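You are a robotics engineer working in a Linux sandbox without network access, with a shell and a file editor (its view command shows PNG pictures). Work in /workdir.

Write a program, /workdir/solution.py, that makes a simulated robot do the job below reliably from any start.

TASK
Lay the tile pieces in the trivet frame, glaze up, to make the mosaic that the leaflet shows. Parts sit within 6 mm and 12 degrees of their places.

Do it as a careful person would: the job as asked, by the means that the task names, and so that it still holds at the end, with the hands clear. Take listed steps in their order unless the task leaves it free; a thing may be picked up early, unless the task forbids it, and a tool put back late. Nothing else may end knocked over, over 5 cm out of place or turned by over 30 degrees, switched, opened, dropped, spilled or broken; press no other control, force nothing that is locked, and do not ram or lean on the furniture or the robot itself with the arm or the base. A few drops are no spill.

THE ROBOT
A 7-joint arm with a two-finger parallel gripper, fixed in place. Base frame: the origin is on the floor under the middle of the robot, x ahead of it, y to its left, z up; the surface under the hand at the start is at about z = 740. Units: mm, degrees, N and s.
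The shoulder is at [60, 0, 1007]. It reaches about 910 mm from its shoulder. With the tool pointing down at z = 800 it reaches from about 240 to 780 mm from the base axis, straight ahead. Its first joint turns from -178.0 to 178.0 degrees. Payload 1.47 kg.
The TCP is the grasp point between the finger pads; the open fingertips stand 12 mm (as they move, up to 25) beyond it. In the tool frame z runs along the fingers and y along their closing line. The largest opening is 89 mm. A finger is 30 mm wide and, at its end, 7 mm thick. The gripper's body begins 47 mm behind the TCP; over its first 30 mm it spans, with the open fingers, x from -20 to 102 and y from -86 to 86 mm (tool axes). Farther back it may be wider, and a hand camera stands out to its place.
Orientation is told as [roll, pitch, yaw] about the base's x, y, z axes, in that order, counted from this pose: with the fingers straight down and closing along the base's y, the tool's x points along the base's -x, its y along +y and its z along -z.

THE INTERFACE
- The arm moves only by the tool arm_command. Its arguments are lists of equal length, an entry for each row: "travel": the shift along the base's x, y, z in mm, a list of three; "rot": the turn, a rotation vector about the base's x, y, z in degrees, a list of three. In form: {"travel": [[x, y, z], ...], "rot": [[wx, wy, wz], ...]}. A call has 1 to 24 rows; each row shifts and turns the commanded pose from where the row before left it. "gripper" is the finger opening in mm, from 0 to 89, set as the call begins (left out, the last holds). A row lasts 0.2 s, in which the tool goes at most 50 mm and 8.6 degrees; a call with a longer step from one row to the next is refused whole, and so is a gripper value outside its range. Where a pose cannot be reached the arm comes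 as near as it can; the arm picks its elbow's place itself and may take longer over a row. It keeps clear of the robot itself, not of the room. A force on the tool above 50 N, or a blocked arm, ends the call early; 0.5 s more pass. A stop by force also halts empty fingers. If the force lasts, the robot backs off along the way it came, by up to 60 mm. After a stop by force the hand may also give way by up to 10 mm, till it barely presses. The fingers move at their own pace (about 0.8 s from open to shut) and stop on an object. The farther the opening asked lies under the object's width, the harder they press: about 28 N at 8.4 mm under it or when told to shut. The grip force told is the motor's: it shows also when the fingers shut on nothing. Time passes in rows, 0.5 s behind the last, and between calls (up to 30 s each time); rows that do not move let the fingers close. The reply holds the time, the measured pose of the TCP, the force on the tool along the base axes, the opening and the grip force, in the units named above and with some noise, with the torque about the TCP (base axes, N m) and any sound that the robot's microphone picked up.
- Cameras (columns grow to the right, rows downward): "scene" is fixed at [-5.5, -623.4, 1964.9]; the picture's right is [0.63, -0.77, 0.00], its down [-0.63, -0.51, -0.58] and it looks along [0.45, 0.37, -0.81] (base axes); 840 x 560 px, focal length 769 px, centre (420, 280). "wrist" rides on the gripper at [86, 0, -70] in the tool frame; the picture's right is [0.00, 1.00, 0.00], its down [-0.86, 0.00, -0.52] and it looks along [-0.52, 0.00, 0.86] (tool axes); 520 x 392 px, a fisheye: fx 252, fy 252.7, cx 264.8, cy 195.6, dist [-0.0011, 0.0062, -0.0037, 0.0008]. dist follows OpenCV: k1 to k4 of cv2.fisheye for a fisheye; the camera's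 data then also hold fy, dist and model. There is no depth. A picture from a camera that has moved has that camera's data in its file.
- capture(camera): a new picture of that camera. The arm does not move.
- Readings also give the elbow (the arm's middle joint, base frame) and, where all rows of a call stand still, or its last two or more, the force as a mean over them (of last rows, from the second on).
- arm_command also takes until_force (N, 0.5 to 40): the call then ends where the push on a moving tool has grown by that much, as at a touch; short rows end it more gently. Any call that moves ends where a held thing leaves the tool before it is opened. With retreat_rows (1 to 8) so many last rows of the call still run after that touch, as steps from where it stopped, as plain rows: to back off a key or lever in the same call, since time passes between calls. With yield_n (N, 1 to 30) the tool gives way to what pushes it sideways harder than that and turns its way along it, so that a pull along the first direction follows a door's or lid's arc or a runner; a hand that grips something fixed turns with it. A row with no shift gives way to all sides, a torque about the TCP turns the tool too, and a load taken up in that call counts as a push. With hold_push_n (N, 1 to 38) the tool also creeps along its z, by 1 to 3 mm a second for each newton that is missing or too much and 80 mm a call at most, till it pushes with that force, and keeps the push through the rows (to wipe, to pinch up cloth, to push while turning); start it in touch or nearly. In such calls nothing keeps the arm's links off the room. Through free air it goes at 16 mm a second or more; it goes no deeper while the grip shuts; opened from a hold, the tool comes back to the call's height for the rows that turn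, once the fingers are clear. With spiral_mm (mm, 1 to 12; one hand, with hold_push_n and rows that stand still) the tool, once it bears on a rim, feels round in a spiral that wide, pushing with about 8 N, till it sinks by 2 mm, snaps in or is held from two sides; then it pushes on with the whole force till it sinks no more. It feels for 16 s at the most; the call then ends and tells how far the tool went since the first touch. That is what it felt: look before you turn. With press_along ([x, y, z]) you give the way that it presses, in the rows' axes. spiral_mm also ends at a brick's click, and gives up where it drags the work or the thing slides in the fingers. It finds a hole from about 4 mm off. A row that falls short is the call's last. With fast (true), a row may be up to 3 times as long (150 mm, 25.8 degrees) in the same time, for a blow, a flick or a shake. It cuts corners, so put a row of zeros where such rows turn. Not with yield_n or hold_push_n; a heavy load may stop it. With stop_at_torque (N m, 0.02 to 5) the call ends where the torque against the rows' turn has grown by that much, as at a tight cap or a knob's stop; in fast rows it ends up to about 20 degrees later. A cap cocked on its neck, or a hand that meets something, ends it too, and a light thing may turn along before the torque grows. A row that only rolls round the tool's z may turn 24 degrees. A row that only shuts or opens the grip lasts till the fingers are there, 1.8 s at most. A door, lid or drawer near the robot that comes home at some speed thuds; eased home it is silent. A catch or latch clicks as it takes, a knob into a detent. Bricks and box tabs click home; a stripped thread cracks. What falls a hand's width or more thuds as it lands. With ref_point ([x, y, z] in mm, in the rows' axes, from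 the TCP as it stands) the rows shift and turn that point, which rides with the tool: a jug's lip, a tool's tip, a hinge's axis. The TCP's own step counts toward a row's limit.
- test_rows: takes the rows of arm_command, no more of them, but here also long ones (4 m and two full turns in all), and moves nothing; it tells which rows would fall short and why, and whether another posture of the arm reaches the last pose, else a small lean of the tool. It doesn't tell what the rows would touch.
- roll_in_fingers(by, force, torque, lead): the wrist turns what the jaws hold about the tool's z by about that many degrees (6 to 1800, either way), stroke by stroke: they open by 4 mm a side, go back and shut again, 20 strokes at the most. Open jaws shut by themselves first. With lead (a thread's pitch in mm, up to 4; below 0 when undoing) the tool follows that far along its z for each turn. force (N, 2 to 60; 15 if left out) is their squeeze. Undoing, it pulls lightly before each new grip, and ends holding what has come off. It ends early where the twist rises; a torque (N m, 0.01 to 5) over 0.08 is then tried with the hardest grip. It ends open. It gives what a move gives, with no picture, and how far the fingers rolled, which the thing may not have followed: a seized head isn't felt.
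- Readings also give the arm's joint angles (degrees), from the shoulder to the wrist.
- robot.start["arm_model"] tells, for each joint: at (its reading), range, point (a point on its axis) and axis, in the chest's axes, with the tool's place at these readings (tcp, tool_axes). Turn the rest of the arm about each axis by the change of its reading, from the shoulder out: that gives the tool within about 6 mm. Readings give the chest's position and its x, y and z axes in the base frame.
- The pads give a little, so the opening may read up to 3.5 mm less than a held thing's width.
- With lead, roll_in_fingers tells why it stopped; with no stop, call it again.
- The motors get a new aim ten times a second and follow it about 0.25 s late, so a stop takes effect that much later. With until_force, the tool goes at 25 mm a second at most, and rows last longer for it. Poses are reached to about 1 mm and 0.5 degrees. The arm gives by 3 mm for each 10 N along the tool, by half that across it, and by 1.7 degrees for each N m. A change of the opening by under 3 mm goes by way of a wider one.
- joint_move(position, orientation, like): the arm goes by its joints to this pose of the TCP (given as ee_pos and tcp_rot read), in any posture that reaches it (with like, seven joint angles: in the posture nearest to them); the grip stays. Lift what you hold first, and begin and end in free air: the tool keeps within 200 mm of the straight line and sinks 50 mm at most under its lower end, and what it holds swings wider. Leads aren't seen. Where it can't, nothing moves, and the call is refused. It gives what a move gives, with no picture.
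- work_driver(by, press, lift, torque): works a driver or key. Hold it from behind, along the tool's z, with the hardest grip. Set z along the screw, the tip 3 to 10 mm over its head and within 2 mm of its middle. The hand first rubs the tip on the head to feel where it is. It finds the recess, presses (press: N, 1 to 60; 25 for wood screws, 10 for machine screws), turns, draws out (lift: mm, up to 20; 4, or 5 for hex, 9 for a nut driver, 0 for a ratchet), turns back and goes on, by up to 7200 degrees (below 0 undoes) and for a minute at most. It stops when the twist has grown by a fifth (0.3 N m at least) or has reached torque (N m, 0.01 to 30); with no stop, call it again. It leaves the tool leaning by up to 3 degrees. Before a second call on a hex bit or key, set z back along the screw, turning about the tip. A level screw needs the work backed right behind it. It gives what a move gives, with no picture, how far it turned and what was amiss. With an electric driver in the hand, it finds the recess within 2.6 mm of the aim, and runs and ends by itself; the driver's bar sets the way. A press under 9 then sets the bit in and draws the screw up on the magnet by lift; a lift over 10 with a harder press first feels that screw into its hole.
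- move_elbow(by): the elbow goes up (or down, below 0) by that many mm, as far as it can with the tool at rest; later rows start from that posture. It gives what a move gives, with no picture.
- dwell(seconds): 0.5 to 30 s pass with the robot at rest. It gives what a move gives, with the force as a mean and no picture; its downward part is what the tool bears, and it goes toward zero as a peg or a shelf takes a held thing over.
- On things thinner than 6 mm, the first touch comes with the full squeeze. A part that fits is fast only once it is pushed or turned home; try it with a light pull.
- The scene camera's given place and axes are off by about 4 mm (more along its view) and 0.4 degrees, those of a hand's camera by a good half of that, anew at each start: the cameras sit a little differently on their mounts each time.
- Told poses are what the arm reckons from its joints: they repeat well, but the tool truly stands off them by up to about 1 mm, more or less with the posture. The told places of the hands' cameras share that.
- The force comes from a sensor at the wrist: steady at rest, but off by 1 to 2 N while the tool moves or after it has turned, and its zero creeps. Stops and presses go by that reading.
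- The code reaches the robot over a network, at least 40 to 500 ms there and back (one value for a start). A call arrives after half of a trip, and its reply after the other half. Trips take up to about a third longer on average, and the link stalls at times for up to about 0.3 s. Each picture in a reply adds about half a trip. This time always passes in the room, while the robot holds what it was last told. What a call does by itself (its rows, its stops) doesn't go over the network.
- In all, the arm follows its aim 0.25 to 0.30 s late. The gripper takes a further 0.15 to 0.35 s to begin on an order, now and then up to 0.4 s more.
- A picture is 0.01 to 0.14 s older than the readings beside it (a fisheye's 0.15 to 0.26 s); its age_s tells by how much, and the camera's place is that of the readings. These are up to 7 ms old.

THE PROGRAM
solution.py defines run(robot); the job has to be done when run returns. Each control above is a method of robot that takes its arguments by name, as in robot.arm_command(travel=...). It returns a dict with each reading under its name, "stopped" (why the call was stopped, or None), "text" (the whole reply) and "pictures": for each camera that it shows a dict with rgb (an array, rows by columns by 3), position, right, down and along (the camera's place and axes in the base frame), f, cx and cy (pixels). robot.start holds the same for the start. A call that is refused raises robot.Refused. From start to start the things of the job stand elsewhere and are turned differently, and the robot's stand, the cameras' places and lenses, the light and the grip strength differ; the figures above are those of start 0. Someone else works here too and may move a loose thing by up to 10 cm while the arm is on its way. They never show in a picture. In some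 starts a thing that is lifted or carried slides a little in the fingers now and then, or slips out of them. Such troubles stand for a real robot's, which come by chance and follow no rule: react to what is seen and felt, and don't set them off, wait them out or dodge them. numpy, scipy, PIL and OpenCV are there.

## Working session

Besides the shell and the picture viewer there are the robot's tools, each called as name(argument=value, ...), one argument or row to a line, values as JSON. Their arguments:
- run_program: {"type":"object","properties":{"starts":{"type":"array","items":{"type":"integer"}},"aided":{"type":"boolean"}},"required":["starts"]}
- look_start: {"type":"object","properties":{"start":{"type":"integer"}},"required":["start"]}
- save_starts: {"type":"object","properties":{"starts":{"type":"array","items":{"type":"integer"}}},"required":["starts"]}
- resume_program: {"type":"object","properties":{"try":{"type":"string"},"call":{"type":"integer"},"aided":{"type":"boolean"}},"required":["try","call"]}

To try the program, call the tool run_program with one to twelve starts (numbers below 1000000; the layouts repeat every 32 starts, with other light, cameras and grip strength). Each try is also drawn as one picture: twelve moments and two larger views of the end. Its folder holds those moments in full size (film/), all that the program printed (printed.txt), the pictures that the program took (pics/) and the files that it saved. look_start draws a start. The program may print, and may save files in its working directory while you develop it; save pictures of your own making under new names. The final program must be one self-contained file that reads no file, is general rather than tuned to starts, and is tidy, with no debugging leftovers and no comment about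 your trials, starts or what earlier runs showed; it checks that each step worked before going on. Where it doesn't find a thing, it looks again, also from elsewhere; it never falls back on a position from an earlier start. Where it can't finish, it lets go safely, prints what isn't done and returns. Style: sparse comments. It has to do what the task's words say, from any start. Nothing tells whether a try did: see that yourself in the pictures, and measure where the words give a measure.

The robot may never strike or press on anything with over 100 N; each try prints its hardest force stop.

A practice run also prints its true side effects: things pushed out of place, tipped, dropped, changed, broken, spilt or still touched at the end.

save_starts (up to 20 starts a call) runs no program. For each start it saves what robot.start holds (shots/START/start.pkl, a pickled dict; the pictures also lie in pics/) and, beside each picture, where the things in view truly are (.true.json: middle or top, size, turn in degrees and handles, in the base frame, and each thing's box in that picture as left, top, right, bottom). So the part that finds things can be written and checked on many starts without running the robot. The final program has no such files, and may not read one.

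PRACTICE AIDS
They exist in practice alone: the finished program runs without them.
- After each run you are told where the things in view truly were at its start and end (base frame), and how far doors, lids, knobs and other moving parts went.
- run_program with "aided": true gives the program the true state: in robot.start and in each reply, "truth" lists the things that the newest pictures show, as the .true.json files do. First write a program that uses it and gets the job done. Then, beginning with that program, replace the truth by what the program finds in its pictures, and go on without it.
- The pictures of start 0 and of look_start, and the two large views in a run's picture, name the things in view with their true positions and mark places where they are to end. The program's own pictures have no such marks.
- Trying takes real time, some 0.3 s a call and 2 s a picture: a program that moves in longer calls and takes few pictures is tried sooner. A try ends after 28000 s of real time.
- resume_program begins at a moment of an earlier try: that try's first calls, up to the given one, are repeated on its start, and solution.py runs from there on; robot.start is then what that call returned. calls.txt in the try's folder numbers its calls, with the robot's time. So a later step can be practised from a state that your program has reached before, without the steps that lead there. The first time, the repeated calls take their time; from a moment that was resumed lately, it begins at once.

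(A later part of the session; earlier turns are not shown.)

```bash
cd /workdir && cat dev/p5_find.py dev/p6_plan.py
```

```text
# ---------------------------------------------------------------- finding things

def hue_saturation(colours):
    hsv = cv2.cvtColor(colours.reshape(1, -1, 3).astype(np.float32), cv2.COLOR_RGB2HSV)
    return np.moveaxis(hsv.reshape(colours.shape), -1, 0)


def has_colour(colours, name, level):
    """Colours are relative to the table's; a higher level asks for a purer one."""
    hue, saturation, value = hue_saturation(colours)
    if name == "white":
        return (saturation < 0.2) & (value > 1.08 + level)
    low, high = HUES[name]
    purity = level * (1.0 if low > 60 else 1.9)
    return ((hue - low) % 360 < high - low) & (saturation > purity) & (value > 0.45)


def table_colour(view):
    pixels = view.rgb[10:230:4, 70:450:4].reshape(-1, 3)
    _, saturation, value = hue_saturation(pixels)
    grey = pixels[(saturation < 0.25) & (value > 70)]
    if len(grey) < 100:
        return np.full(3, 130.0, np.float32)
    return np.median(grey[grey.sum(1) <= np.percentile(grey.sum(1), 70)], axis=0)


def match_outline(piece, ring):
    """The piece's likeliest positions and turns on a blob's rim, with the mean misfit of each."""
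    m = cv2.moments(ring.astype(np.float32))
    middle = np.array([m["m10"], m["m01"]]) / m["m00"]
    sides = normals_of(piece.outline)
    limits = (sides * piece.outline).sum(1)
    yaws = np.arange(0.0, 360.0, 4.0)
    turned = direction(bearing(sides)[None] + yaws[:, None])
    misfit = np.abs((turned @ (ring - middle).T - limits[:, None]).max(1)).mean(1)
    dips = np.flatnonzero((misfit <= np.roll(misfit, 1)) & (misfit < np.roll(misfit, -1)))
    return [(misfit[k], middle, yaws[k]) for k in dips[np.argsort(misfit[dips])][:2]]


def blobs(view, colour, z):
    """Rims of the patches of one colour, on the plane at height z."""
    colours = cv2.GaussianBlur(view.rgb, (0, 0), 0.7) / view.white
    for level in (0.3, 0.18, 0.42) if colour != "white" else (0.3, 0.18, 0.45, 0.6):
        mask = has_colour(colours, colour, level).astype(np.uint8)
        mask = cv2.morphologyEx(mask, cv2.MORPH_OPEN, np.ones((3, 3), np.uint8))
        for contour in cv2.findContours(mask, cv2.RETR_EXTERNAL, cv2.CHAIN_APPROX_NONE)[0]:
            if len(contour) >= 30:
                ring = view.on_plane(contour[::len(contour) // 60 + 1, 0].astype(float), z)[:, :2]
                yield ring, abs(cv2.contourArea(ring.astype(np.float32)))


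def likely_poses(view, piece, z, slack):
    """Poses at which a patch of the piece's colour has about its shape, with their misfits."""
    eye = view.camera[:3, 3]
    found = []
    for ring, area in blobs(view, piece.colour, z):
        if abs(area / piece.area - 1.0) > 0.16 * slack:
            continue
        if np.linalg.norm(ring.mean(0) - eye[:2]) > 1.8 * (eye[2] - z):
            continue
        for misfit, middle, yaw in match_outline(piece, ring):
            pose = flat_pose(*middle, z, yaw)
            if misfit < slack and all(mismatch(piece, pose, T) > 3.0 for _, T in found):
                found.append((misfit, pose))
    return found


def lean(slope, angle):
    return step_pose(np.r_[0, 0, 0, slope * direction(angle), 0])


LEANS = [lean(slope, angle) for slope in range(15, 91, 10)
         for angle in np.linspace(0.0, 360.0, 6 + slope // 2, endpoint=False)]


def leaning_poses(view, piece, table):
    """Sloping poses at which a patch of the piece's colour has its shape, with their misfits."""
    eye, z = view.camera[:3, 3], table + 2 * THICK
    found = []
    for ring, area in blobs(view, piece.colour, z):
        rays = unit(at_height(ring, z) - eye)
        if not 0.15 < area / piece.area < 2.0 or rays[:, 2].max() > -0.45:
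            continue
        for turn in LEANS:
            local = rays @ turn[:3, :3]
            if local[:, 2].max() < -0.15:
                rim = local[:, :2] / -local[:, 2:]
                depth = np.sqrt(piece.area / abs(cv2.contourArea(rim.astype(np.float32))))
                misfit, middle, yaw = match_outline(piece, rim * depth)[0]
                pose = rigid(turn[:3, :3], eye) @ flat_pose(*middle, -depth, yaw)
                if misfit < 2.0 and -0.16 * np.linalg.norm(pose[:3, 3] - eye) < pose[2, 3] - z < 25:
                    found.append((misfit + 0.8, on_sight_line(pose, eye, z)))
    distinct = []
    for misfit, pose in sorted(found, key=lambda guess: guess[0]):
        alike = [T for _, T in distinct if apart(pose, T)[0] < 15.0]
        if len(alike) < 2 and all(np.abs(pose - T)[:3, :3].max() > 0.4 for T in alike):
            distinct.append((misfit, pose))
    return distinct


def on_sight_line(pose, eye, z):
    return rigid(pose[:3, :3], eye + (pose[:3, 3] - eye) * (eye[2] - z) / (eye[2] - pose[2, 3]))


def sightings(view, piece, z):
    """Fits of the piece to whatever has its colour and shape and lies flat at that height."""
    fits = [piece.fit([view], pose) for _, pose in likely_poses(view, piece, z, 2.2)]
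    return [f for f in fits if f.good and f.score > 0.72 and piece.shows(view, f.pose)[1] > 0.6]


def triangulate(piece, views, guess, eye, table, state_at):
    """The best fit in two pictures along the line of sight from eye, flat or sloping."""
    def best_of(starts):
        return best_fit(piece.fit(views, T, FREE, WIDE, state_at(T)) for T in starts)

    best = best_of(on_sight_line(guess, eye, table + height) for height in range(10, 35, 4))
    if best.score < 0.85:
        middle = on_sight_line(guess, eye, best.pose[2, 3])
        best = best_of([best.pose] + [middle @ lean(slope, angle) for slope in (11, 22)
                                      for angle in range(0, 360, 60)])
    return best


class Frame:
    """The trivet frame; its own origin is on the table under its middle."""

    def __init__(self):
        self.outer = rectangle(-FRAME_OUT[0], FRAME_OUT[0], -FRAME_OUT[1], FRAME_OUT[1])
        self.inner = rectangle(-FRAME_IN[0], FRAME_IN[0], -FRAME_IN[1], FRAME_IN[1])
        # The bars are rounded, so their edges show a little off the corners.
        outward = np.sign(self.inner)
        self.lip = Edges(self.inner + 0.35 * outward, RIM, 10.0, 6.0, inward=True)
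        self.foot = Edges(self.inner - 0.25 * outward, FLOOR, 10.0, 6.0, inward=True)
        self.brim = Edges(self.outer - 0.55 * outward, RIM, 10.0, 4.0)
        self.pose = None

    def solid(self, grow=0.0):
        return Prism(self.pose, self.outer, 0.0, RIM, grow)

    def walls(self):
        (a, b), (c, d) = FRAME_OUT, FRAME_IN
        bars = ((-a, a, d, b), (-a, a, -b, -d), (c, a, -b, b), (-a, -c, -b, b))
        return [Prism(self.pose, rectangle(*bar), 0.0, RIM) for bar in bars]

    def marks(self, view, T, reach, solids=()):
        eye = view.camera[:3, 3]
        marks = []
        for edges in [self.lip, self.foot] + [self.brim] * (reach <= 4):
            use = edges.facing(view, T) == (edges is self.foot)
            use &= np.linalg.norm(apply(T, edges.mid) - eye, axis=1) < 2.3 * (eye[2] - T[2, 3])
            use &= edges.in_sight(view, T, solids, -1.0) & edges.in_sight(view, T, solids, 3.5)
            marks.append(Marks(view, T, edges, use, reach, "brighter"))
        return marks


def top_view(views, z, solids=()):
    """What each picture shows on a level grid, relative to the table's colour; NaN if unseen."""
    points = at_height(CELLS, z)
    layers = []
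    for view in views:
        colours = view.sample(view.project(points)) / view.white
        offset = points - view.camera[:3, 3]
        seen = np.linalg.norm(offset[..., :2], axis=-1) < -1.7 * offset[..., 2]
        seen[seen] = view.sees(points[seen], solids)
        colours[~seen] = np.nan
        layers.append(colours)
    return np.array(layers)


def middle_layer(layers):
    """The median over the pictures that show a cell, the lower one of two."""
    count = np.isfinite(layers).sum(0, keepdims=True)
    return np.take_along_axis(np.sort(layers, axis=0), np.maximum(count - 1, 0) // 2, 0)[0]


def frame_guesses(views, table):
    """Distinct poses at which a dark rim lies between lighter sides, best first."""
    value = middle_layer(top_view(views, table + RIM).max(-1))
    dark = np.nan_to_num(np.clip((0.85 - value) / 0.3, 0, 1), nan=0.2).astype(np.float32)
    cells = np.arange(-46, 47) * GRID
    offsets = np.stack(np.meshgrid(cells, cells, indexing="ij"), -1)
    found = []
    for yaw in np.arange(-180.0, 0.0, 3.0):
        local = np.abs(offsets @ direction(np.array([yaw, yaw + 90])).T)
        gap = (local - (np.array(FRAME_OUT) + FRAME_IN) / 2).max(-1)
        rim, beside = np.abs(gap) < 4, (np.abs(gap) > 12) & (np.abs(gap) < 22)
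        response = cv2.filter2D(dark, -1, (rim / rim.sum() - beside / beside.sum()).astype("f4"))
        i, j = np.unravel_index(response.argmax(), response.shape)
        found.append((response[i, j], flat_pose(*CELLS[i, j], table, yaw)))
    guesses = []
    for score, T in sorted(found, key=lambda f: -f[0]):
        if score > 0.25 and all(apart(T, other)[0] > 30.0 for other in guesses):
            guesses.append(T)
    return guesses[:4]


def find_leaflet(views, frame, table):
    """The pose of the middle of the leaflet's foot, x pointing to its back; None if unseen."""
    paper = np.nan_to_num(middle_layer(top_view(views, table).min(-1))) > 1.25
    paper &= frame.solid().gap(at_height(CELLS, table)) > 3
    foot = paper & np.roll(paper, -1, 0) & ~np.roll(paper, 1, 0) & ~np.roll(paper, 3, 0)
    points = CELLS[foot & (CELLS[..., 0] > frame.pose[0, 3] - 60)] - [GRID / 2, 0]
    if len(points) < 10:
        return None
    lines = []
    for yaw in np.arange(-50.0, 50.0, 1.0):
        depth, side = (points @ direction(np.array([yaw, yaw + 90])).T).T
        votes = np.abs(depth[:, None] - depth) < 1.4 * GRID
        line = votes[votes.sum(1).argmax()]
        spans = line & (np.abs(side - side[line, None] - LEAFLET_WIDTH / 2)
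                        < LEAFLET_WIDTH / 2 + GRID)
        lines.append(points[spans[spans.sum(1).argmax()]])
    x, y = max(lines, key=len).T
    if len(x) < 0.55 * LEAFLET_WIDTH / GRID:
        return None
    slant, offset = np.polyfit(y, x, 1)
    middle = (y.min() + y.max()) / 2
    return flat_pose(offset + slant * middle, middle, table, -np.degrees(np.arctan(slant)))


def calibrate(views, frame, mount):
    """Finds how the camera sits on the hand from pictures of the frame, and how well each fits."""
    guess, x = frame.pose, np.zeros(12)
    sigma = (3, 3, 3, 0.4, 0.4, 0.4, 30, 30, 0, 0, 0, 30)
    for reach in (16, 10, 5, 3, 2, 2):
        marks = [m for v in views for m in frame.marks(v, frame.pose, reach)]

        def errors(d):
            T, seat = guess @ step_pose(d[6:]), step_pose(d[:6])
            return np.concatenate([m.errors(T, m.view.told @ seat) for m in marks])

        x = solve(errors, sigma, max(0.6, reach / 4), x)
        mount[:], frame.pose = step_pose(x[:6]), guess @ step_pose(x[6:])
    return [Fit(lambda T, reach: frame.marks(v, T, reach), frame.pose, (1, 1, 0, 0, 0, 0.3),
                (3, 2)).score for v in views]


# ---------------------------------------------------------------- reach and clearance

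def wrist_of(stances):
    fingers = tool_axes(stances[:, 3], stances[:, 4])[..., 2]
    top = stances[:, :3] - WRIST_BACK * fingers
    out = top - SHOULDER
    return top, top - WRIST_SIDE * unit(out - (out * fingers).sum(1, keepdims=True) * fingers)


def in_reach(stances, slack=0.0):
    """Whether the arm gets there with the elbow up and the wrist bent the usual way."""
    out = wrist_of(stances)[1] - SHOULDER
    span = np.linalg.norm(out, axis=1)
    fingers = tool_axes(stances[:, 3], stances[:, 4])[..., 2]
    corner = (FOREARM ** 2 + span ** 2 - UPPER_ARM ** 2) / (2 * FOREARM * span)
    bend = np.degrees(np.arcsin(out[:, 2] / span) - np.arccos(np.clip(corner, -1, 1))
                      - np.arctan2(fingers[:, 2], (fingers[:, :2] * unit(out[:, :2])).sum(1)))
    roll = azimuth(stances) - stances[:, 3]
    return ((span < STRETCH + slack) & (span > FOLD) & (bend > LEAST_BEND - slack)
            & (np.abs(roll) < ROLL_LIMIT + 2 * slack))


def unwound(stances):
    """The same stances, with the headings that the wrist's range calls for."""
    stances = np.array(stances, float)
    stances[..., 3] = azimuth(stances) - wrap(azimuth(stances) - stances[..., 3])
    return stances


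def on_tool(stances, points):
    axes = tool_axes(stances[:, 3], stances[:, 4])
    return stances[:, None, :3] + points @ np.swapaxes(axes, 1, 2)


def finger_points(openings, pattern):
    """Rows of x, distance outside the pad and height over the tip, as points on both fingers."""
    w = np.asarray(openings, float)[:, None]
    x, outside, back = np.array(pattern, float).T[:3]
    return np.concatenate([np.stack(np.broadcast_arrays(x, side * (w / 2 + outside),
                                                        tip_depth(w) - back), -1)
                           for side in (-1, 1)], 1)


TIPS = [(x, y, back) for x in np.linspace(-PAD, PAD, 7)
        for y, back in ((0, 0), (7, 0), (0, 12), (10, 12))]
FINGER_BALLS = np.array([(8, 4, 8, 8), (-8, 4, 8, 8), (7, 8, 26, 11), (-7, 8, 26, 11),
                         (0, 17, 45, 17), (0, 25, 61, 17)], float)
BODY_BALLS = np.array([(0, 45, -88, 25), (0, -45, -88, 25), (0, 20, -78, 34), (0, -20, -78, 34),
                       (0, 16, -118, 42), (0, -16, -118, 42), (-48, 0, -130, 25), (0, 0, -165, 48),
                       (0, 0, -205, 48), (92, 0, -80, 33), (62, 0, -118, 18)], float)
NO_LOAD = np.zeros((0, 3))
# Ways across the table: added height, least and most distance from the shoulder, share of tilt.
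DETOURS = [(0, 0, 900, 1), (0, 0, 620, 1), (0, 0, 520, 1), (60, 0, 520, 1), (0, 0, 430, 1),
           (170, 0, 480, 1), (30, 450, 520, 1), (60, 420, 520, 0.5), (90, 400, 460, 0),
           (210, 400, 460, 0)]


class Room:
    """What the hand keeps clear of: the leaflet and the other things on the table."""

    def __init__(self, table):
        self.table = table
        self.leaflet = None
        self.others = np.zeros(CELLS.shape[:2], bool)
        self.bare = np.ones(CELLS.shape[:2], bool)
        self.levels = []

    def chart(self, views, frame, known):
        foot = find_leaflet(views, frame, self.table)
        if foot is not None:
            up = LEAFLET_HEIGHT * direction(90.0 - LEAFLET_LEAN)
            section = np.array([(0, 0), (up[0] + 60, 0), (up[0] + 60, up[1]), up])
            upright = foot @ step_pose(np.array([0, 0, 0, 90.0, 0, 0]))
            self.leaflet = Prism(upright, section, -LEAFLET_WIDTH / 2, LEAFLET_WIDTH / 2)
            known = known + [Prism(upright, section, -LEAFLET_WIDTH / 2, LEAFLET_WIDTH / 2, 8.0)]
        layers = top_view(views, self.table, known)
        value = layers.max(-1)
        saturation = 1.0 - layers.min(-1) / np.maximum(value, 0.05)
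        edge = np.nan_to_num(np.hypot(*np.gradient(value, axis=(1, 2)))) / value
        odd = np.maximum.reduce([saturation / 0.2, 0.55 / np.maximum(value, 0.05), edge / 0.1])
        odd = middle_layer(odd)
        self.bare = np.nan_to_num(odd, nan=2.0) < 1.0
        self.others = np.nan_to_num(odd) > 1.0
        if foot is None:
            self.others |= (np.nan_to_num(middle_layer(value)) > 1.3) & (
                CELLS[..., 0] > frame.pose[0, 3])
        self.forget(known)

    def forget(self, solids):
        """Takes known things out of the map; what is left counts as tall unless it is small."""
        block = np.ones((3, 3), np.uint8)
        gap = np.min([solid.gap(at_height(CELLS, self.table)) for solid in solids], axis=0)
        mask = (self.others & (gap > 6.0)).astype(np.uint8)
        mask = np.where(gap > 20.0, mask, cv2.morphologyEx(mask, cv2.MORPH_OPEN, block))
        _, labels, stats, _ = cv2.connectedComponentsWithStats(
            cv2.morphologyEx(mask, cv2.MORPH_CLOSE, block))
        shadow = np.bincount(labels[gap > 24.0], minlength=len(stats)) == 0
        extent = stats[:, 2:4].max(1) * GRID * ((stats[:, 4] > 10) & ~shadow)
        extent[0] = 0
        self.others = extent[labels] > 0
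        self.levels = [cv2.distanceTransform((extent[labels] <= size).astype(np.uint8),
                                             cv2.DIST_L2, 5) * GRID for size in (0, 75)]

    def is_open(self, point):
        """Whether a piece could lie there: near enough, and not on or behind the leaflet."""
        return np.linalg.norm(point[:2]) < 1000.0 and (
            self.leaflet is None or self.leaflet.gap(point) > 3.0)

    def blocks(self, xy):
        return bool(self.others[np.linalg.norm(CELLS - xy, axis=-1) < 25.0].any())

    def clearance(self, stances, openings, load=NO_LOAD):
        """The least distance of the hand, its load and the wrist from them, for each stance."""
        count = len(stances)
        fixed = np.vstack([BODY_BALLS[:, :3], load])
        local = np.concatenate([finger_points(np.broadcast_to(openings, count), FINGER_BALLS),
                                np.broadcast_to(fixed, (count, *fixed.shape))], 1)
        top, wrist = wrist_of(stances)
        forearm = wrist + 90.0 * unit(SHOULDER + [0, 0, 100] - wrist)
        points = np.concatenate([on_tool(stances, local), np.stack([top, wrist, forearm], 1)], 1)
        radii = np.r_[FINGER_BALLS[:, 3], FINGER_BALLS[:, 3], BODY_BALLS[:, 3],
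                      np.zeros(len(load)), 52, 58, 55]
        height = points[..., 2] - self.table
        gap = np.where(radii > 12, height, 200.0)
        if self.leaflet is not None:
            gap = np.minimum(gap, self.leaflet.gap(points))
        cell = np.rint((points[..., :2] - CELLS[0, 0]) / GRID).astype(int)
        cell = np.clip(cell, 0, np.array(CELLS.shape[:2]) - 1)
        for distance, tall in zip(self.levels, (40.0, 190.0)):
            aside = np.minimum(distance[cell[..., 0], cell[..., 1]], 500.0)
            gap = np.minimum(gap, np.hypot(aside, np.maximum(height - tall, 0.0)))
        return (gap - radii).min(1)

    def route(self, start, goal, opening, height, load=NO_LOAD):
        """Stances that lead from start to goal, crossing the table no lower than height."""
        ends = self.clearance(np.array([start, goal]), opening, load).min()
        best = (-np.inf, None)
        for extra, nearest, farthest, lean in DETOURS:
            inner = []
            for s in (start, goal):
                out = s[:2] - SHOULDER[:2]
                xy = SHOULDER[:2] + unit(out) * np.clip(np.linalg.norm(out), nearest, farthest)
                inner.append(np.r_[xy, max(s[2], height + extra), s[3], lean * s[4]])
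            way = [raised(start, max(height - start[2], 0.0)), *inner,
                   raised(goal, max(height - goal[2], 0.0)), goal]
            way = [s for s, last in zip(way, [start] + way) if np.abs(s - last).max() > 0.5]
            way = way or [goal]
            path = np.vstack([between(p, q, 15.0) for p, q in zip([start] + way, way)])
            reached = in_reach(path, 4.0)
            if not reached[reached.argmax():].all():
                continue
            worst = self.clearance(path, opening, load).min()
            if worst >= min(ends - 1.0, 15.0):
                return way
            best = max(best, (worst, way), key=lambda option: option[0])
        return best[1] if best[0] > min(ends - 1.0, 3.0) else None


def finger_room(stances, openings, solids):
    """The least distance of the fingertips from the solids, for each stance."""
    points = on_tool(stances, finger_points(np.broadcast_to(openings, len(stances)), TIPS))
    gap = np.full(len(stances), 50.0)
    for solid in solids:
        near = solid.gap(stances[:, :3]) < 110.0
        if near.any():
            gap[near] = np.minimum(gap[near], solid.gap(points[near]).min(1))
    return gap


def leaning_stances(point):
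    return np.array([stance(point, roll, tilt) for tilt in range(8, 49, 8)
                     for roll in range(-150, 151, 15)])


def by_tips(stances, openings):
    """The stances that put the fingertips' lower edge where these put the TCP."""
    edge = at_height([[-PAD, 0.0]] * len(stances), tip_depth(openings))
    return np.c_[2 * stances[:, :3] - on_tool(stances, edge[:, None])[:, 0], stances[:, 3:]]


# ---------------------------------------------------------------- grips

def pad_span(tilt, depth):
    """Middle and half length of the part of a leaning pad that lies well on a piece's side."""
    cos, sin = direction(max(abs(tilt), 0.01))
    ahead = min((depth - 3.2) * cos / sin, 2 * PAD * cos)
    behind = (depth - 3.2) * sin / cos
    return np.sign(tilt) * (-PAD * cos + (ahead - behind) / 2), (ahead + behind) / 2


def pinch(outline, heading, half):
    """The best way for two pads of that half length to close on the outline, or None.

    Returns its flaw, the pads' middle along and across the heading, the width between them and
    the width that they pass. A corner that faces a side lying flat on the other pad is flawless.
    """
    turned = outline @ direction(np.array([heading, heading + 90.0])).T
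    sides = normals_of(turned)
    xs, middles = np.arange(-48.0, 48.5), np.arange(-26.0, 27.0)
    across = np.where(np.abs(sides[:, 1]) < 1e-6, 1e-6, sides[:, 1])
    y = ((sides * turned).sum(1) - xs[:, None] * sides[:, 0]) / across
    faces = np.where(across > 0, y, 99).min(1), -np.where(across < 0, y, -99).max(1)
    offset = np.where(faces[0] + faces[1] > 0, np.abs(xs - middles[:, None]), 99.0)
    reach, passing, first, last, wedge = [], [], [], [], 0.0
    for face in faces:
        height = np.where(offset <= half, face, -99.0)
        touch = height > height.max(1, keepdims=True) - 0.1
        reach.append(height.max(1))
        passing.append(np.where(offset <= half + 5, face, -99.0).max(1))
        first.append(np.where(touch, xs, 99).min(1))
        last.append(np.where(touch, xs, -99).max(1))
        slope = np.degrees(np.arctan(np.abs(np.gradient(face))))[height.argmax(1)]
        wedge = np.maximum(wedge, slope * (np.abs(first[-1] - middles) > half - 2))
    width, centre = reach[0] + reach[1], (reach[0] - reach[1]) / 2
    nest = np.maximum(np.minimum(first[0] - first[1], last[1] - last[0]),
                      np.minimum(first[1] - first[0], last[0] - last[1]))
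    skew = np.maximum(np.maximum(first[0] - last[1], first[1] - last[0]), 0.0)
    skew = np.degrees(np.arctan2(skew, np.abs(width)))
    flaw = np.where(nest >= 2, np.maximum(7.0 - nest, 0.0), 9.0 + (skew + wedge) / 3)
    flaw += 0.12 * np.abs(middles) + 99 * ((np.maximum(skew, wedge) > 28) | (width < 20))
    k = flaw.argmin()
    passed = 2 * max(passing[0][k] - centre[k], passing[1][k] + centre[k])
    return (flaw[k], middles[k], centre[k], width[k], passed) if flaw[k] < 99 else None


Grip = namedtuple("Grip", "stance width opening fine grips index")


class Grips:
    """Ways to hold a piece, as stances in its own axes, for pairs of tilt and depth."""

    def __init__(self, piece, settings, any_way):
        headings = bearing(normals_of(piece.outline)) + 90.0
        headings = np.r_[headings, headings + 180.0, np.arange(0.0, 360.0, 10.0)[:36 * any_way]]
        rows = []
        for tilt, depth in settings:
            middle, half = pad_span(tilt, depth)
            cos, sin = direction(tilt)
            for heading in headings:
                found = pinch(piece.outline, heading, half)
                if found is None or found[4] > MAX_OPENING - 8:
                    continue
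                flaw, along, across, width, passed = found
                tip = tip_depth(width - 2.0)
                xy = ((along - middle - tip * sin) * direction(heading)
                      + across * direction(heading + 90.0))
                z = tip * cos + PAD * abs(sin) - depth
                rows.append((*xy, z, heading, tilt, flaw, width, min(passed + 13, MAX_OPENING)))
        rows = np.array(rows)
        self.local, (self.flaw, self.width, self.opening) = rows[:, :5], rows[:, 5:].T

    def at(self, T):
        """The stances for a piece lying at T; on a sloping one, by the lower finger."""
        world = self.local.copy()
        world[:, :3] = apply(T, at_height(self.local[:, :2], 0.0))
        world[:, 3] += yaw_of(T)
        sag = np.abs(direction(world[:, 3] + 90.0) @ T[:2, 2]) * self.width / 2
        world[:, 2] += self.local[:, 2] - sag
        return unwound(world)

    def blame(self, index):
        """Marks down a grip that failed, and those like it."""
        turn = np.abs(wrap(self.local[:, 3] - self.local[index, 3]))
        self.flaw = self.flaw + 5.0 * (turn < 15.0) + 3.0 * (np.arange(len(turn)) == index)


FINE = [(t, min(4.5 + abs(t) / 4.5, 7.8)) for t in (0, 5, 10, 15, 20, 25, 30, -5, -10, -15, -20)]
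ROUGH = [(0, 3.8), (12, 6.0)] + [(t, 8.0 + abs(t) / 50.0)
                                 for t in (0, 12, 20, 28, 34, 40, 45, 50, -12, -22)]
STEEP, OVERTURNED = [(64, 8.9)], -48.0
HOVER, CARRY = 50.0, 30.0


def stance_cost(room, stances, openings, solids, lift):
    """What speaks against each stance, to be entered from straight above; inf rules it out."""
    cost = np.full(len(stances), np.inf)
    ok = in_reach(stances) & in_reach(raised(stances, lift))
    if ok.any():
        s, w = stances[ok], np.broadcast_to(openings, len(stances))[ok]
        body = np.minimum(room.clearance(s, w), room.clearance(raised(s, lift), w))
        balls = on_tool(s, BODY_BALLS[:, :3])
        for solid in solids:
            body = np.minimum(body, (solid.gap(balls) - BODY_BALLS[:, 3]).min(1) + 3.0)
        tips = finger_room(s, w, solids)
        roll = np.abs(azimuth(s) - s[:, 3])
        cost[ok] = np.where((body > 5.0) & (tips > 0.5),
                            0.3 * np.maximum(20.0 - body, 0) + 1.5 * np.maximum(4.0 - tips, 0)
                            + 0.15 * np.maximum(roll - 135.0, 0) + 0.004 * roll, np.inf)
    return cost
```

```bash
cd /workdir && sed -n 1,420p dev/p7_job.py
```

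```text
# ---------------------------------------------------------------- the job

SURVEY = [(490, 400, 6), (650, 300, 28), (680, 0, 28), (650, -330, 28), (490, -420, 6),
          (470, -130, 6), (470, 130, 6)]
SECOND_SURVEY = [(400, 280, 0), (570, 220, 14), (700, 150, 32), (700, -170, 32), (600, -470, 28),
                 (570, -230, 14), (400, -300, 0), (400, 0, 0)]
UP = np.array([0.0, 0.0, 1.0])
LEEWAY, TRIES = 4.2, 24
SLIDES = [(0, 0, 0), (2.5, 0, 0), (0, 0, 20), (0, 0, -20)] + [
    (0.25 * pitch, side * pitch, 0) for pitch in (4, 9, 15, 23) for side in (-1, 1)]


class Trouble(Exception):
    """A step did not work."""


def unless(stopped):
    if stopped:
        raise Trouble(stopped)


class Scene:
    """Where the frame and the pieces are, and the moves that it takes to see them."""

    def __init__(self, robot):
        self.arm, self.frame, self.room = Arm(robot), Frame(), Room(TABLE)
        self.pieces = [Piece(*entry) for entry in MOSAIC]
        self.unsure = set(self.pieces)

    @property
    def table(self):
        return self.room.table

    def laid(self, but=None):
        return [p for p in self.pieces if p.seat is not None and p is not but]

    def solids(self, but=None, grow=0.0):
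        return [p.solid(p.pose, grow) for p in self.pieces if p.pose is not None and p is not but]

    def travel(self, goal, opening=None, load=NO_LOAD, rest=2):
        here = self.arm.stance
        options = {} if opening is None else {"gripper": float(opening)}
        height = here[2] if len(load) else self.table + 70.0
        way = self.room.route(here, goal, max(self.arm.opening, opening or 0.0), height, load)
        if way is None:
            raise Trouble("there is no clear way")
        unless(self.arm.go(*way, mm=28.0 if len(load) else 40.0, rest=rest, **options))
        if rest and np.abs(self.arm.stance - goal).max() > 6.0:
            raise Trouble("the arm fell short")

    def view_of(self, point, distance, rolls=(), sides=(0.0,), unlike=None, face=UP):
        """A picture of the point from that far, from well apart of the view unlike, if any."""
        rolls = rolls or (azimuth(self.arm.stance) - self.arm.stance[3],)
        inward = -at_height(direction(azimuth(point)), 0.0)
        options = [(25 * k + tilt + 0.3 * pull + 2 * back, side, distance + back,
                    *stance(point + pull * inward, roll, tilt))
                   for k, roll in enumerate((*rolls, 0, 45, -45, 90, -90))
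                   for tilt in range(0, 50, 8) for pull in (0, 30, 60, 90)
                   for back in (0, 50) for side in sides]
        cost, side, away, stances = np.split(np.array(options), [1, 2, 3], axis=1)
        aim = LENS + away * [-0.33, 0.0, 0.945] + side * [0, 1, 0]
        stances[:, :3] -= on_tool(stances, aim[:, None])[:, 0] - stances[:, :3]
        stances[:, 2] = np.maximum(stances[:, 2], self.table + 70.0)
        eyes = on_tool(stances, LENS[None])[:, 0]
        cost = cost[:, 0] + 0.05 * np.linalg.norm(eyes - self.frame.pose[:3, 3], axis=1)
        cost += 400.0 * np.maximum(0.55 - unit(eyes - point) @ face, 0.0)
        if unlike is not None:
            a, b = eyes - point, unlike.camera[:3, 3] - point
            parallax = np.linalg.norm(a[:, :2] / a[:, 2:] - b[:2] / b[2], axis=1)
            cost += 300.0 * np.maximum(0.6 - parallax, 0.0)
        cost[~in_reach(stances) | (self.room.clearance(stances, MAX_OPENING) < 14.0)] = np.inf
        if not np.isfinite(cost.min()):
            raise Trouble("there is no place to look from")
        self.travel(stances[cost.argmin()], MAX_OPENING)
        return self.arm.look()

    def two_views(self, point, distance, first=None, face=UP):
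        sides = np.array([-1.0, 1.0]) * distance * (0.36 if first is None else 0.52)
        first = first or self.view_of(point, distance, sides=sides, face=face)
        return [first, self.view_of(point, distance, sides=sides, unlike=first, face=face)]

    def survey(self, spots):
        self.arm.tidy_posture()
        views = []
        for x, y, tilt in spots if self.arm.stance[1] > 0 else spots[-3::-1] + spots[:-3:-1]:
            goal = stance((x, y, self.table + 220.0), 0.0, tilt)
            way = self.room.route(self.arm.stance, goal, MAX_OPENING, goal[2])
            if way and not self.arm.go(*way, rest=2, gripper=MAX_OPENING):
                views.append(self.arm.look())
        return views

    def bare_spots(self, near, radius, but=None):
        """Points of the table with that much free room round them, the nearest first."""
        free = cv2.distanceTransform(self.room.bare.astype(np.uint8), cv2.DIST_L2, 5) * GRID
        spots = CELLS[::5, ::5][free[::5, ::5] > radius]
        spots = spots[np.abs(np.linalg.norm(spots - SHOULDER[:2], axis=1) - 515.0) < 145.0]
        for solid in [self.frame.solid()] + self.solids(but):
            spots = spots[solid.gap(at_height(spots, self.table + 5.0)) > radius]
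        if len(spots):
            stances = np.array([stance((*xy, self.table + 25.0), 0.0, 0.0) for xy in spots])
            spots = spots[self.room.clearance(stances, 60.0) > 12.0]
        return spots[np.argsort(np.linalg.norm(spots - near, axis=1))]

    def feel_table(self):
        for xy in self.bare_spots(self.frame.pose[:2, 3], 35.0)[:16:8]:
            start = stance((*xy, self.table + tip_depth(0.0) + 7.0), 0.0, 0.0)
            self.travel(raised(start, 45.0), 0.0, rest=0)
            touched = (not self.arm.go(start, mm=5.0, until_force=7.0)
                       and self.arm.rise(-13.0, mm=0.8, until_force=3.0))
            height = self.arm.pose[2, 3] - tip_depth(self.arm.opening)
            log('touch', height, self.arm.state['ft_force'])  #DEV
            self.arm.rise(50.0)
            if touched and abs(height - self.table) < 4.0:
                self.room.table = height
                return

    def frame_marks(self, view, T, reach, hidden=(), but=None):
        """Marks of the frame and the pieces in it, as those of one body at T."""
        laid = self.laid(but)
        marks = self.frame.marks(view, T, reach, [p.solid(T @ p.seat) for p in laid] + [*hidden])
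        for piece in laid:
            marks += piece.marks(view, T @ piece.seat, reach, "laid", hidden)
            marks[-1].points = apply(piece.seat, marks[-1].points)
        return marks

    def move_frame(self, pose):
        self.frame.pose = pose
        for piece in self.laid():
            piece.pose = pose @ piece.seat

    def find_frame(self, views):
        def fit_in(some, guess, mm, degrees):
            def marks_at(T, reach):
                return [m for view in some for m in self.frame_marks(view, T, reach)]

            return Fit(marks_at, vote(marks_at, guess, mm, degrees, 1.0), FLAT, (4, 3, 2))

        def support(pose):
            fits = [fit_in([view], pose, 4.0, 1.5) for view in views]
            return sum(fit.hits for fit in fits if fit.score > 0.6 and fit.hits > 20)

        guesses = frame_guesses(views, self.table)
        guesses += [T @ flat_pose(0, 0, 0, 180) for T in guesses if self.laid()]
        poses = [fit_in(views, T, 8.0, 5.0).pose for T in guesses]
        supports = [support(pose) for pose in poses]
        log('  find', supports, [T[:2, 3] for T in poses])  #DEV
        if max(supports, default=0) > 40:
            self.move_frame(poses[np.argmax(supports)])
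        return max(supports, default=0) > 40

    def track_frame(self, view, hidden=(), but=None):
        def marks_at(T, reach):
            return self.frame_marks(view, T, reach, hidden, but)

        guess = levelled(self.frame.pose, self.table)
        fit = Fit(marks_at, vote(marks_at, guess, 2.5, 0.8, 2.0), (3, 3, 0.5, 0, 0, 1), (3, 2))
        log('  frame', fit.score, fit.tried, (inv(self.frame.pose) @ fit.pose)[:2, 3], fit.pose[2, 3] - self.table, apart(self.frame.pose, fit.pose)[1])  #DEV
        if fit.score > 0.55:
            self.move_frame(fit.pose)
        return fit.score > 0.55

    def align(self, views, hidden=(), but=None):
        """Tracks the frame through the pictures and makes them agree on it."""
        found = [(view, self.frame.pose) for view in views if self.track_frame(view, hidden, but)]
        for view, pose in found:
            view.told = self.frame.pose @ inv(pose) @ view.told
        return bool(found)

    def refind_frame(self):
        if not (self.find_frame(self.two_views(self.frame.pose[:3, 3], 270.0))
                or self.find_frame(self.survey(SURVEY))):
            raise Trouble("the frame is not in sight")
        self.room.forget([self.frame.solid(5.0)])

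    def get_bearings(self):
        self.arm.mount[:] = np.eye(4)
        views = self.survey(SURVEY)
        if not self.find_frame(views):
            views += self.survey(SECOND_SURVEY)
            if not self.find_frame(views):
                raise Trouble("the frame is not in sight")
        self.spot(views)
        self.room.chart(views, self.frame, [self.frame.solid(5.0)] + self.solids(grow=4.0))
        self.feel_table()
        middle = self.frame.pose[:3, 3] + [0.0, 0.0, RIM]
        close = [self.view_of(middle, distance, rolls) for distance, rolls in (
            (160.0, (-110, -85, -60, -30)), (200.0, (0, 20, -20)), (160.0, (110, 85, 60, 30)))]
        self.frame.pose = levelled(self.frame.pose, self.table)
        score = min(calibrate(views + close, self.frame, self.arm.mount)[len(views):])
        log('calib', score, self.frame.pose[:3, 3], yaw_of(self.frame.pose))  #DEV
        if score < 0.5:
            raise Trouble("the frame could not be measured")
        self.unsure = set(self.pieces)
        self.spot(views + close)
        log('missing', [p.name for p in self.unsure])  #DEV

    def in_frame(self, pose, margin=0.0):
        return self.frame.solid(margin).gap(at_height(pose[:2, 3], self.table + 5.0)) < 0.0

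    def state_at(self, pose):
        sunk = pose[2, 3] < self.table + FLOOR + 1.8 * THICK
        return "laid" if sunk and self.in_frame(pose) else "loose"

    def accept(self, piece, pose):
        """Notes a measured pose; the piece counts as laid if that is flat at its place."""
        seat = inv(self.frame.pose) @ pose
        flat = np.abs(piece.corners(seat)[:, 2] - FLOOR - THICK).max() < 1.0
        right = flat and not piece.face_down and mismatch(piece, seat, piece.place) < LEEWAY
        piece.pose, piece.seat = pose, seat if right else None
        self.unsure.discard(piece)
        if self.room.blocks(pose[:2, 3]):
            self.room.forget([piece.solid(levelled(pose, self.table + THICK), 4.0)])

    def doubt(self, piece):
        piece.seat = None
        self.unsure.add(piece)

    def sure_others(self, piece):
        return [p for p in self.pieces if p is not piece and p not in self.unsure]

    def is_twin(self, piece, pose):
        return any(apart(p.pose, pose)[0] < 28.0 and (p.colour == piece.colour or piece.face_down)
                   for p in self.sure_others(piece))

    def may_rest(self, piece, pose):
        """Whether the piece could lie so: in nothing else, and propped up if it is not level."""
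        ring = along_outline(piece.outline, 5.0)
        ring = np.vstack([ring, ring / 2])
        body = apply(pose, np.vstack([at_height(ring, -THICK), at_height(ring, -THICK / 2)]))
        solids = [p.solid(p.pose) for p in self.sure_others(piece)] + self.frame.walls()
        solids.append(Prism(self.frame.pose, self.frame.outer, 0.0, FLOOR))
        gap, low = min(s.gap(body).min() for s in solids), body[:, 2].min() - self.table
        unpropped = low < 4.0 and not 10.0 < slope_of(pose) < 80.0
        return min(gap, low) > -3.8 and (gap < 5.0 or unpropped) and not self.is_twin(piece, pose)

    def spot(self, views):
        """Looks on the table, in the pictures, for the pieces whose whereabouts are not sure."""
        colours = {p.colour for p in self.unsure}
        found = [(fit.distance / 1500.0 - fit.merit, piece, fit.pose)
                 for piece in self.pieces if piece.colour in colours and piece.seat is None
                 for view in views for fit in sightings(view, piece, self.table + THICK)]
        for _, piece, pose in sorted(found, key=lambda entry: entry[0]):
            if piece in self.unsure and not self.in_frame(pose, 5.0) and self.may_rest(piece, pose):
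                self.accept(piece, pose)

    def review(self, view, but=None):
        """Notices loose pieces that no longer lie where they did."""
        eye = view.camera[:3, 3]
        for piece in self.pieces:
            if piece.seat is None and piece.pose is not None and piece is not but:
                offset = piece.pose[:3, 3] - eye
                if np.linalg.norm(offset[:2]) < -1.3 * offset[2]:
                    seen, match = piece.shows(view, piece.pose)
                    if seen > 0.7 and match < 0.6 and not piece.fit([view], piece.pose).good:
                        self.unsure.add(piece)
                        log('  doubt', piece.name, seen, match)  #DEV
        self.spot([view])

    def on_floor(self, piece, views, around):
        """The best fit of the piece near that pose, lying flat on the frame's floor."""
        guess = levelled(around, self.frame.pose[2, 3] + FLOOR + THICK)
        fit = piece.fit(views, guess, FLAT, NEAR, "laid")
        if fit.score < 0.9:
            fit = best_fit([fit, piece.fit(views, guess, FLAT, WIDE, "laid")])
        return fit

    def update_seats(self, view, but):
        for piece in self.laid(but):
            if piece.shows(view, piece.pose)[0] > 0.95:
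                fit = self.on_floor(piece, [view], piece.pose)
                if fit.score > 0.85 and mismatch(piece, fit.pose, piece.pose) > 1.0:
                    log('  update', piece.name, fit.score, (inv(piece.pose) @ fit.pose)[:2, 3], yaw_of(inv(piece.pose) @ fit.pose))  #DEV
                    self.accept(piece, fit.pose)

    def examine(self, piece, around, distance, first=None):
        """Looks from two sides for the piece near that pose, however it lies."""
        self.doubt(piece)
        views = self.two_views(around[:3, 3], distance, first, around[:3, 2])
        flat = None
        if self.in_frame(around, 10.0) and self.align(views, [piece.solid(around, 2.0)]):
            self.update_seats(views[1], piece)
            flat = self.on_floor(piece, views, around)
            seat = inv(self.frame.pose) @ flat.pose  #DEV
            log('  seat', piece.name, flat.score, 'drift', seat[:2, 3] - (inv(self.frame.pose) @ around)[:2, 3], wrap(yaw_of(flat.pose) - yaw_of(around)), 'off', mismatch(piece, seat, piece.place))  #DEV
            if not (flat.good and (flat.score > 0.85 or piece.coloured(views, flat.pose))):
                flat = None
        free = None if flat and flat.score > 0.85 else self.in_space(piece, views, around)
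        if flat and not (free and free.merit > flat.merit + 0.25):
            self.accept(piece, flat.pose)
        elif free:
            piece.lie(free.face_down)
            pose = free.pose
            for z in self.table + THICK + np.array([0.0, THICK, FLOOR, FLOOR + THICK]):
                if np.abs(piece.corners(pose)[:, 2] - z).max() < 2.4 and abs(pose[2, 3] - z) < 1.5:
                    pose = piece.fit(views, levelled(pose, z), FLAT, NEAR, self.state_at(pose)).pose
                    break
            self.accept(piece, pose)
            if apart(pose, around)[0] > 60.0:
                self.doubt(piece)
        return bool(flat or free)

    def clues(self, piece, views):
        """Misfit, pose and picture for each patch that may be the piece, the likeliest first."""
        found = [(misfit + self.room.blocks(pose[:2, 3]), pose, view) for view in views
                 for misfit, pose in (likely_poses(view, piece, self.table + 2 * THICK, 3.5)
                                      + leaning_poses(view, piece, self.table))
                 if not self.is_twin(piece, pose) and self.room.is_open(pose[:3, 3])]
        return sorted(found, key=lambda clue: clue[0])

    def in_space(self, piece, views, around):
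        """The best fit of the piece in two pictures, either face up, at any slope; or None."""
        fits = []
        for _ in piece.faces:
            for _, pose, view in [(0.0, around, views[0])] + self.clues(piece, views)[:7]:
                if any(fit.score > 0.88 for fit in fits):
                    break
                fit = triangulate(piece, views, pose, view.camera[:3, 3], self.table, self.state_at)
                if (fit.good and fit.score > 0.78 and fit.distance < 340.0
                        and piece.coloured(views, fit.pose) and self.may_rest(piece, fit.pose)):
                    fits.append(fit)
            piece.lie(not piece.face_down)
        log('  examine', [[b.score, b.face_down, *b.pose[:3, 3], slope_of(b.pose)] for b in fits])  #DEV
        return best_fit(fits) if fits else None

    def search(self, piece):
        with suppress(Trouble):
            if piece.pose is not None and self.examine(piece, piece.pose, 180.0):
                return
        for spots in (SURVEY, SECOND_SURVEY):
            views, clues, tried = self.survey(spots), [], []
            for face_down in (True, False):
                piece.lie(face_down)
                clues += self.clues(piece, views)
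            self.spot(views)
            if piece not in self.unsure:
                return
            for _, pose, _ in sorted(clues, key=lambda clue: clue[0]):
                if len(tried) < 4 and all(apart(pose, other)[0] > 25.0 for other in tried):
                    tried.append(pose)
                    with suppress(Trouble):
                        if self.examine(piece, pose, 160.0):
                            return
        raise Trouble("it is not in sight")

    def check(self):
        """Measures all laid pieces anew; those that may not sit right count as loose again."""
        self.arm.tidy_posture()
        views = self.two_views(self.frame.pose[:3, 3] + [0.0, 0.0, FLOOR + THICK], 190.0)
        if not self.align(views):
            self.refind_frame()
        for piece in self.laid():
            fit = self.on_floor(piece, views, piece.pose)
            log('  check', piece.name, fit.score, mismatch(piece, fit.pose, piece.pose), 'off', mismatch(piece, inv(self.frame.pose) @ fit.pose, piece.place))  #DEV
            if fit.good and fit.score > 0.8:
                self.accept(piece, fit.pose)
            if fit.score <= 0.8 or piece.seat is None:
                self.doubt(piece)


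class Job(Scene):
    def __init__(self, robot):
        super().__init__(robot)
        self.known_grips = {}
        self.grip = self.held = self.origin = None
        self.touched = False
        self.tries, self.slides, self.amiss = Counter(), Counter(), {}

    # ------------------------------------------------------------ choosing

    def grips(self, piece, fine=True):
        """Fine grips serve to lay the piece or to turn it over, the others to set it aside."""
        key = (piece, piece.face_down, fine)
        if key not in self.known_grips:
            settings = ROUGH if not fine else STEEP if piece.face_down else FINE
            self.known_grips[key] = Grips(piece, settings, settings is not FINE)
        return self.known_grips[key]

    def pick_cost(self, piece, grips, pose):
        around = self.solids(piece) + self.frame.walls()
        cost = stance_cost(self.room, grips.at(pose), grips.opening, around, HOVER)
        return cost + grips.flaw + 0.2 * np.abs(grips.local[:, 4])

    def place_cost(self, piece):
        if piece.face_down:
            return 0.0
        grips = self.grips(piece)
        stances = grips.at(self.frame.pose @ piece.place)
        around = [p.solid(p.pose) for p in self.laid(piece)]
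        return (stance_cost(self.room, stances, grips.width + 8.0, [], CARRY)
                + 1.5 * (finger_room(stances, grips.width + 4.0, around) < 1.0))

    def choose_grip(self, piece):
        """A grip that serves in the frame as well, else one for setting the piece aside first."""
        grips, placing = self.grips(piece), self.place_cost(piece)
        cost = self.pick_cost(piece, grips, piece.pose) + placing
        if slope_of(piece.pose) > 3.0:
            cost[:] = np.inf
        if cost.min() > (placing + grips.flaw + 0.2 * np.abs(grips.local[:, 4])).min() + 11.0:
            other = self.pick_cost(piece, self.grips(piece, False), piece.pose)
            if other.min() + 6.0 < cost.min():
                grips, cost = self.grips(piece, False), other
        if not np.isfinite(cost.min()):
            return None
        stances = grips.at(piece.pose)
        k = (cost + 0.004 * np.abs(stances[:, 3:] - self.arm.stance[3:]) @ [1.0, 5.0]).argmin()
        fine = grips is self.grips(piece)
        return Grip(stances[k], grips.width[k], grips.opening[k], fine, grips, k)

    def best_seat(self, piece, bumps=()):
        """Its place in the frame, eased away from close neighbours and from seats that failed."""
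        steps = np.arange(-2.5, 2.6, 0.25)
        x, y, yaw = (a.ravel() for a in np.meshgrid(steps, steps, np.arange(-2.0, 2.1, 0.5)))
        ring = along_outline(piece.outline, 7.0)
        points = (np.linalg.norm(ring, axis=1)[:, None] * direction(bearing(ring) + yaw[:, None])
                  + np.stack([x, y], 1)[:, None] + piece.place[:2, 3])
        cost = 0.1 * (x ** 2 + y ** 2 + yaw ** 2)
        cost += np.maximum(2.0 + (np.abs(points) - FRAME_IN).max((1, 2)), 0.0) ** 2
        for other in self.pieces:
            if other is not piece and apart(other.place, piece.place)[0] < 85.0:
                there = other.place if other.seat is None else levelled(other.seat, FLOOR + THICK)
```

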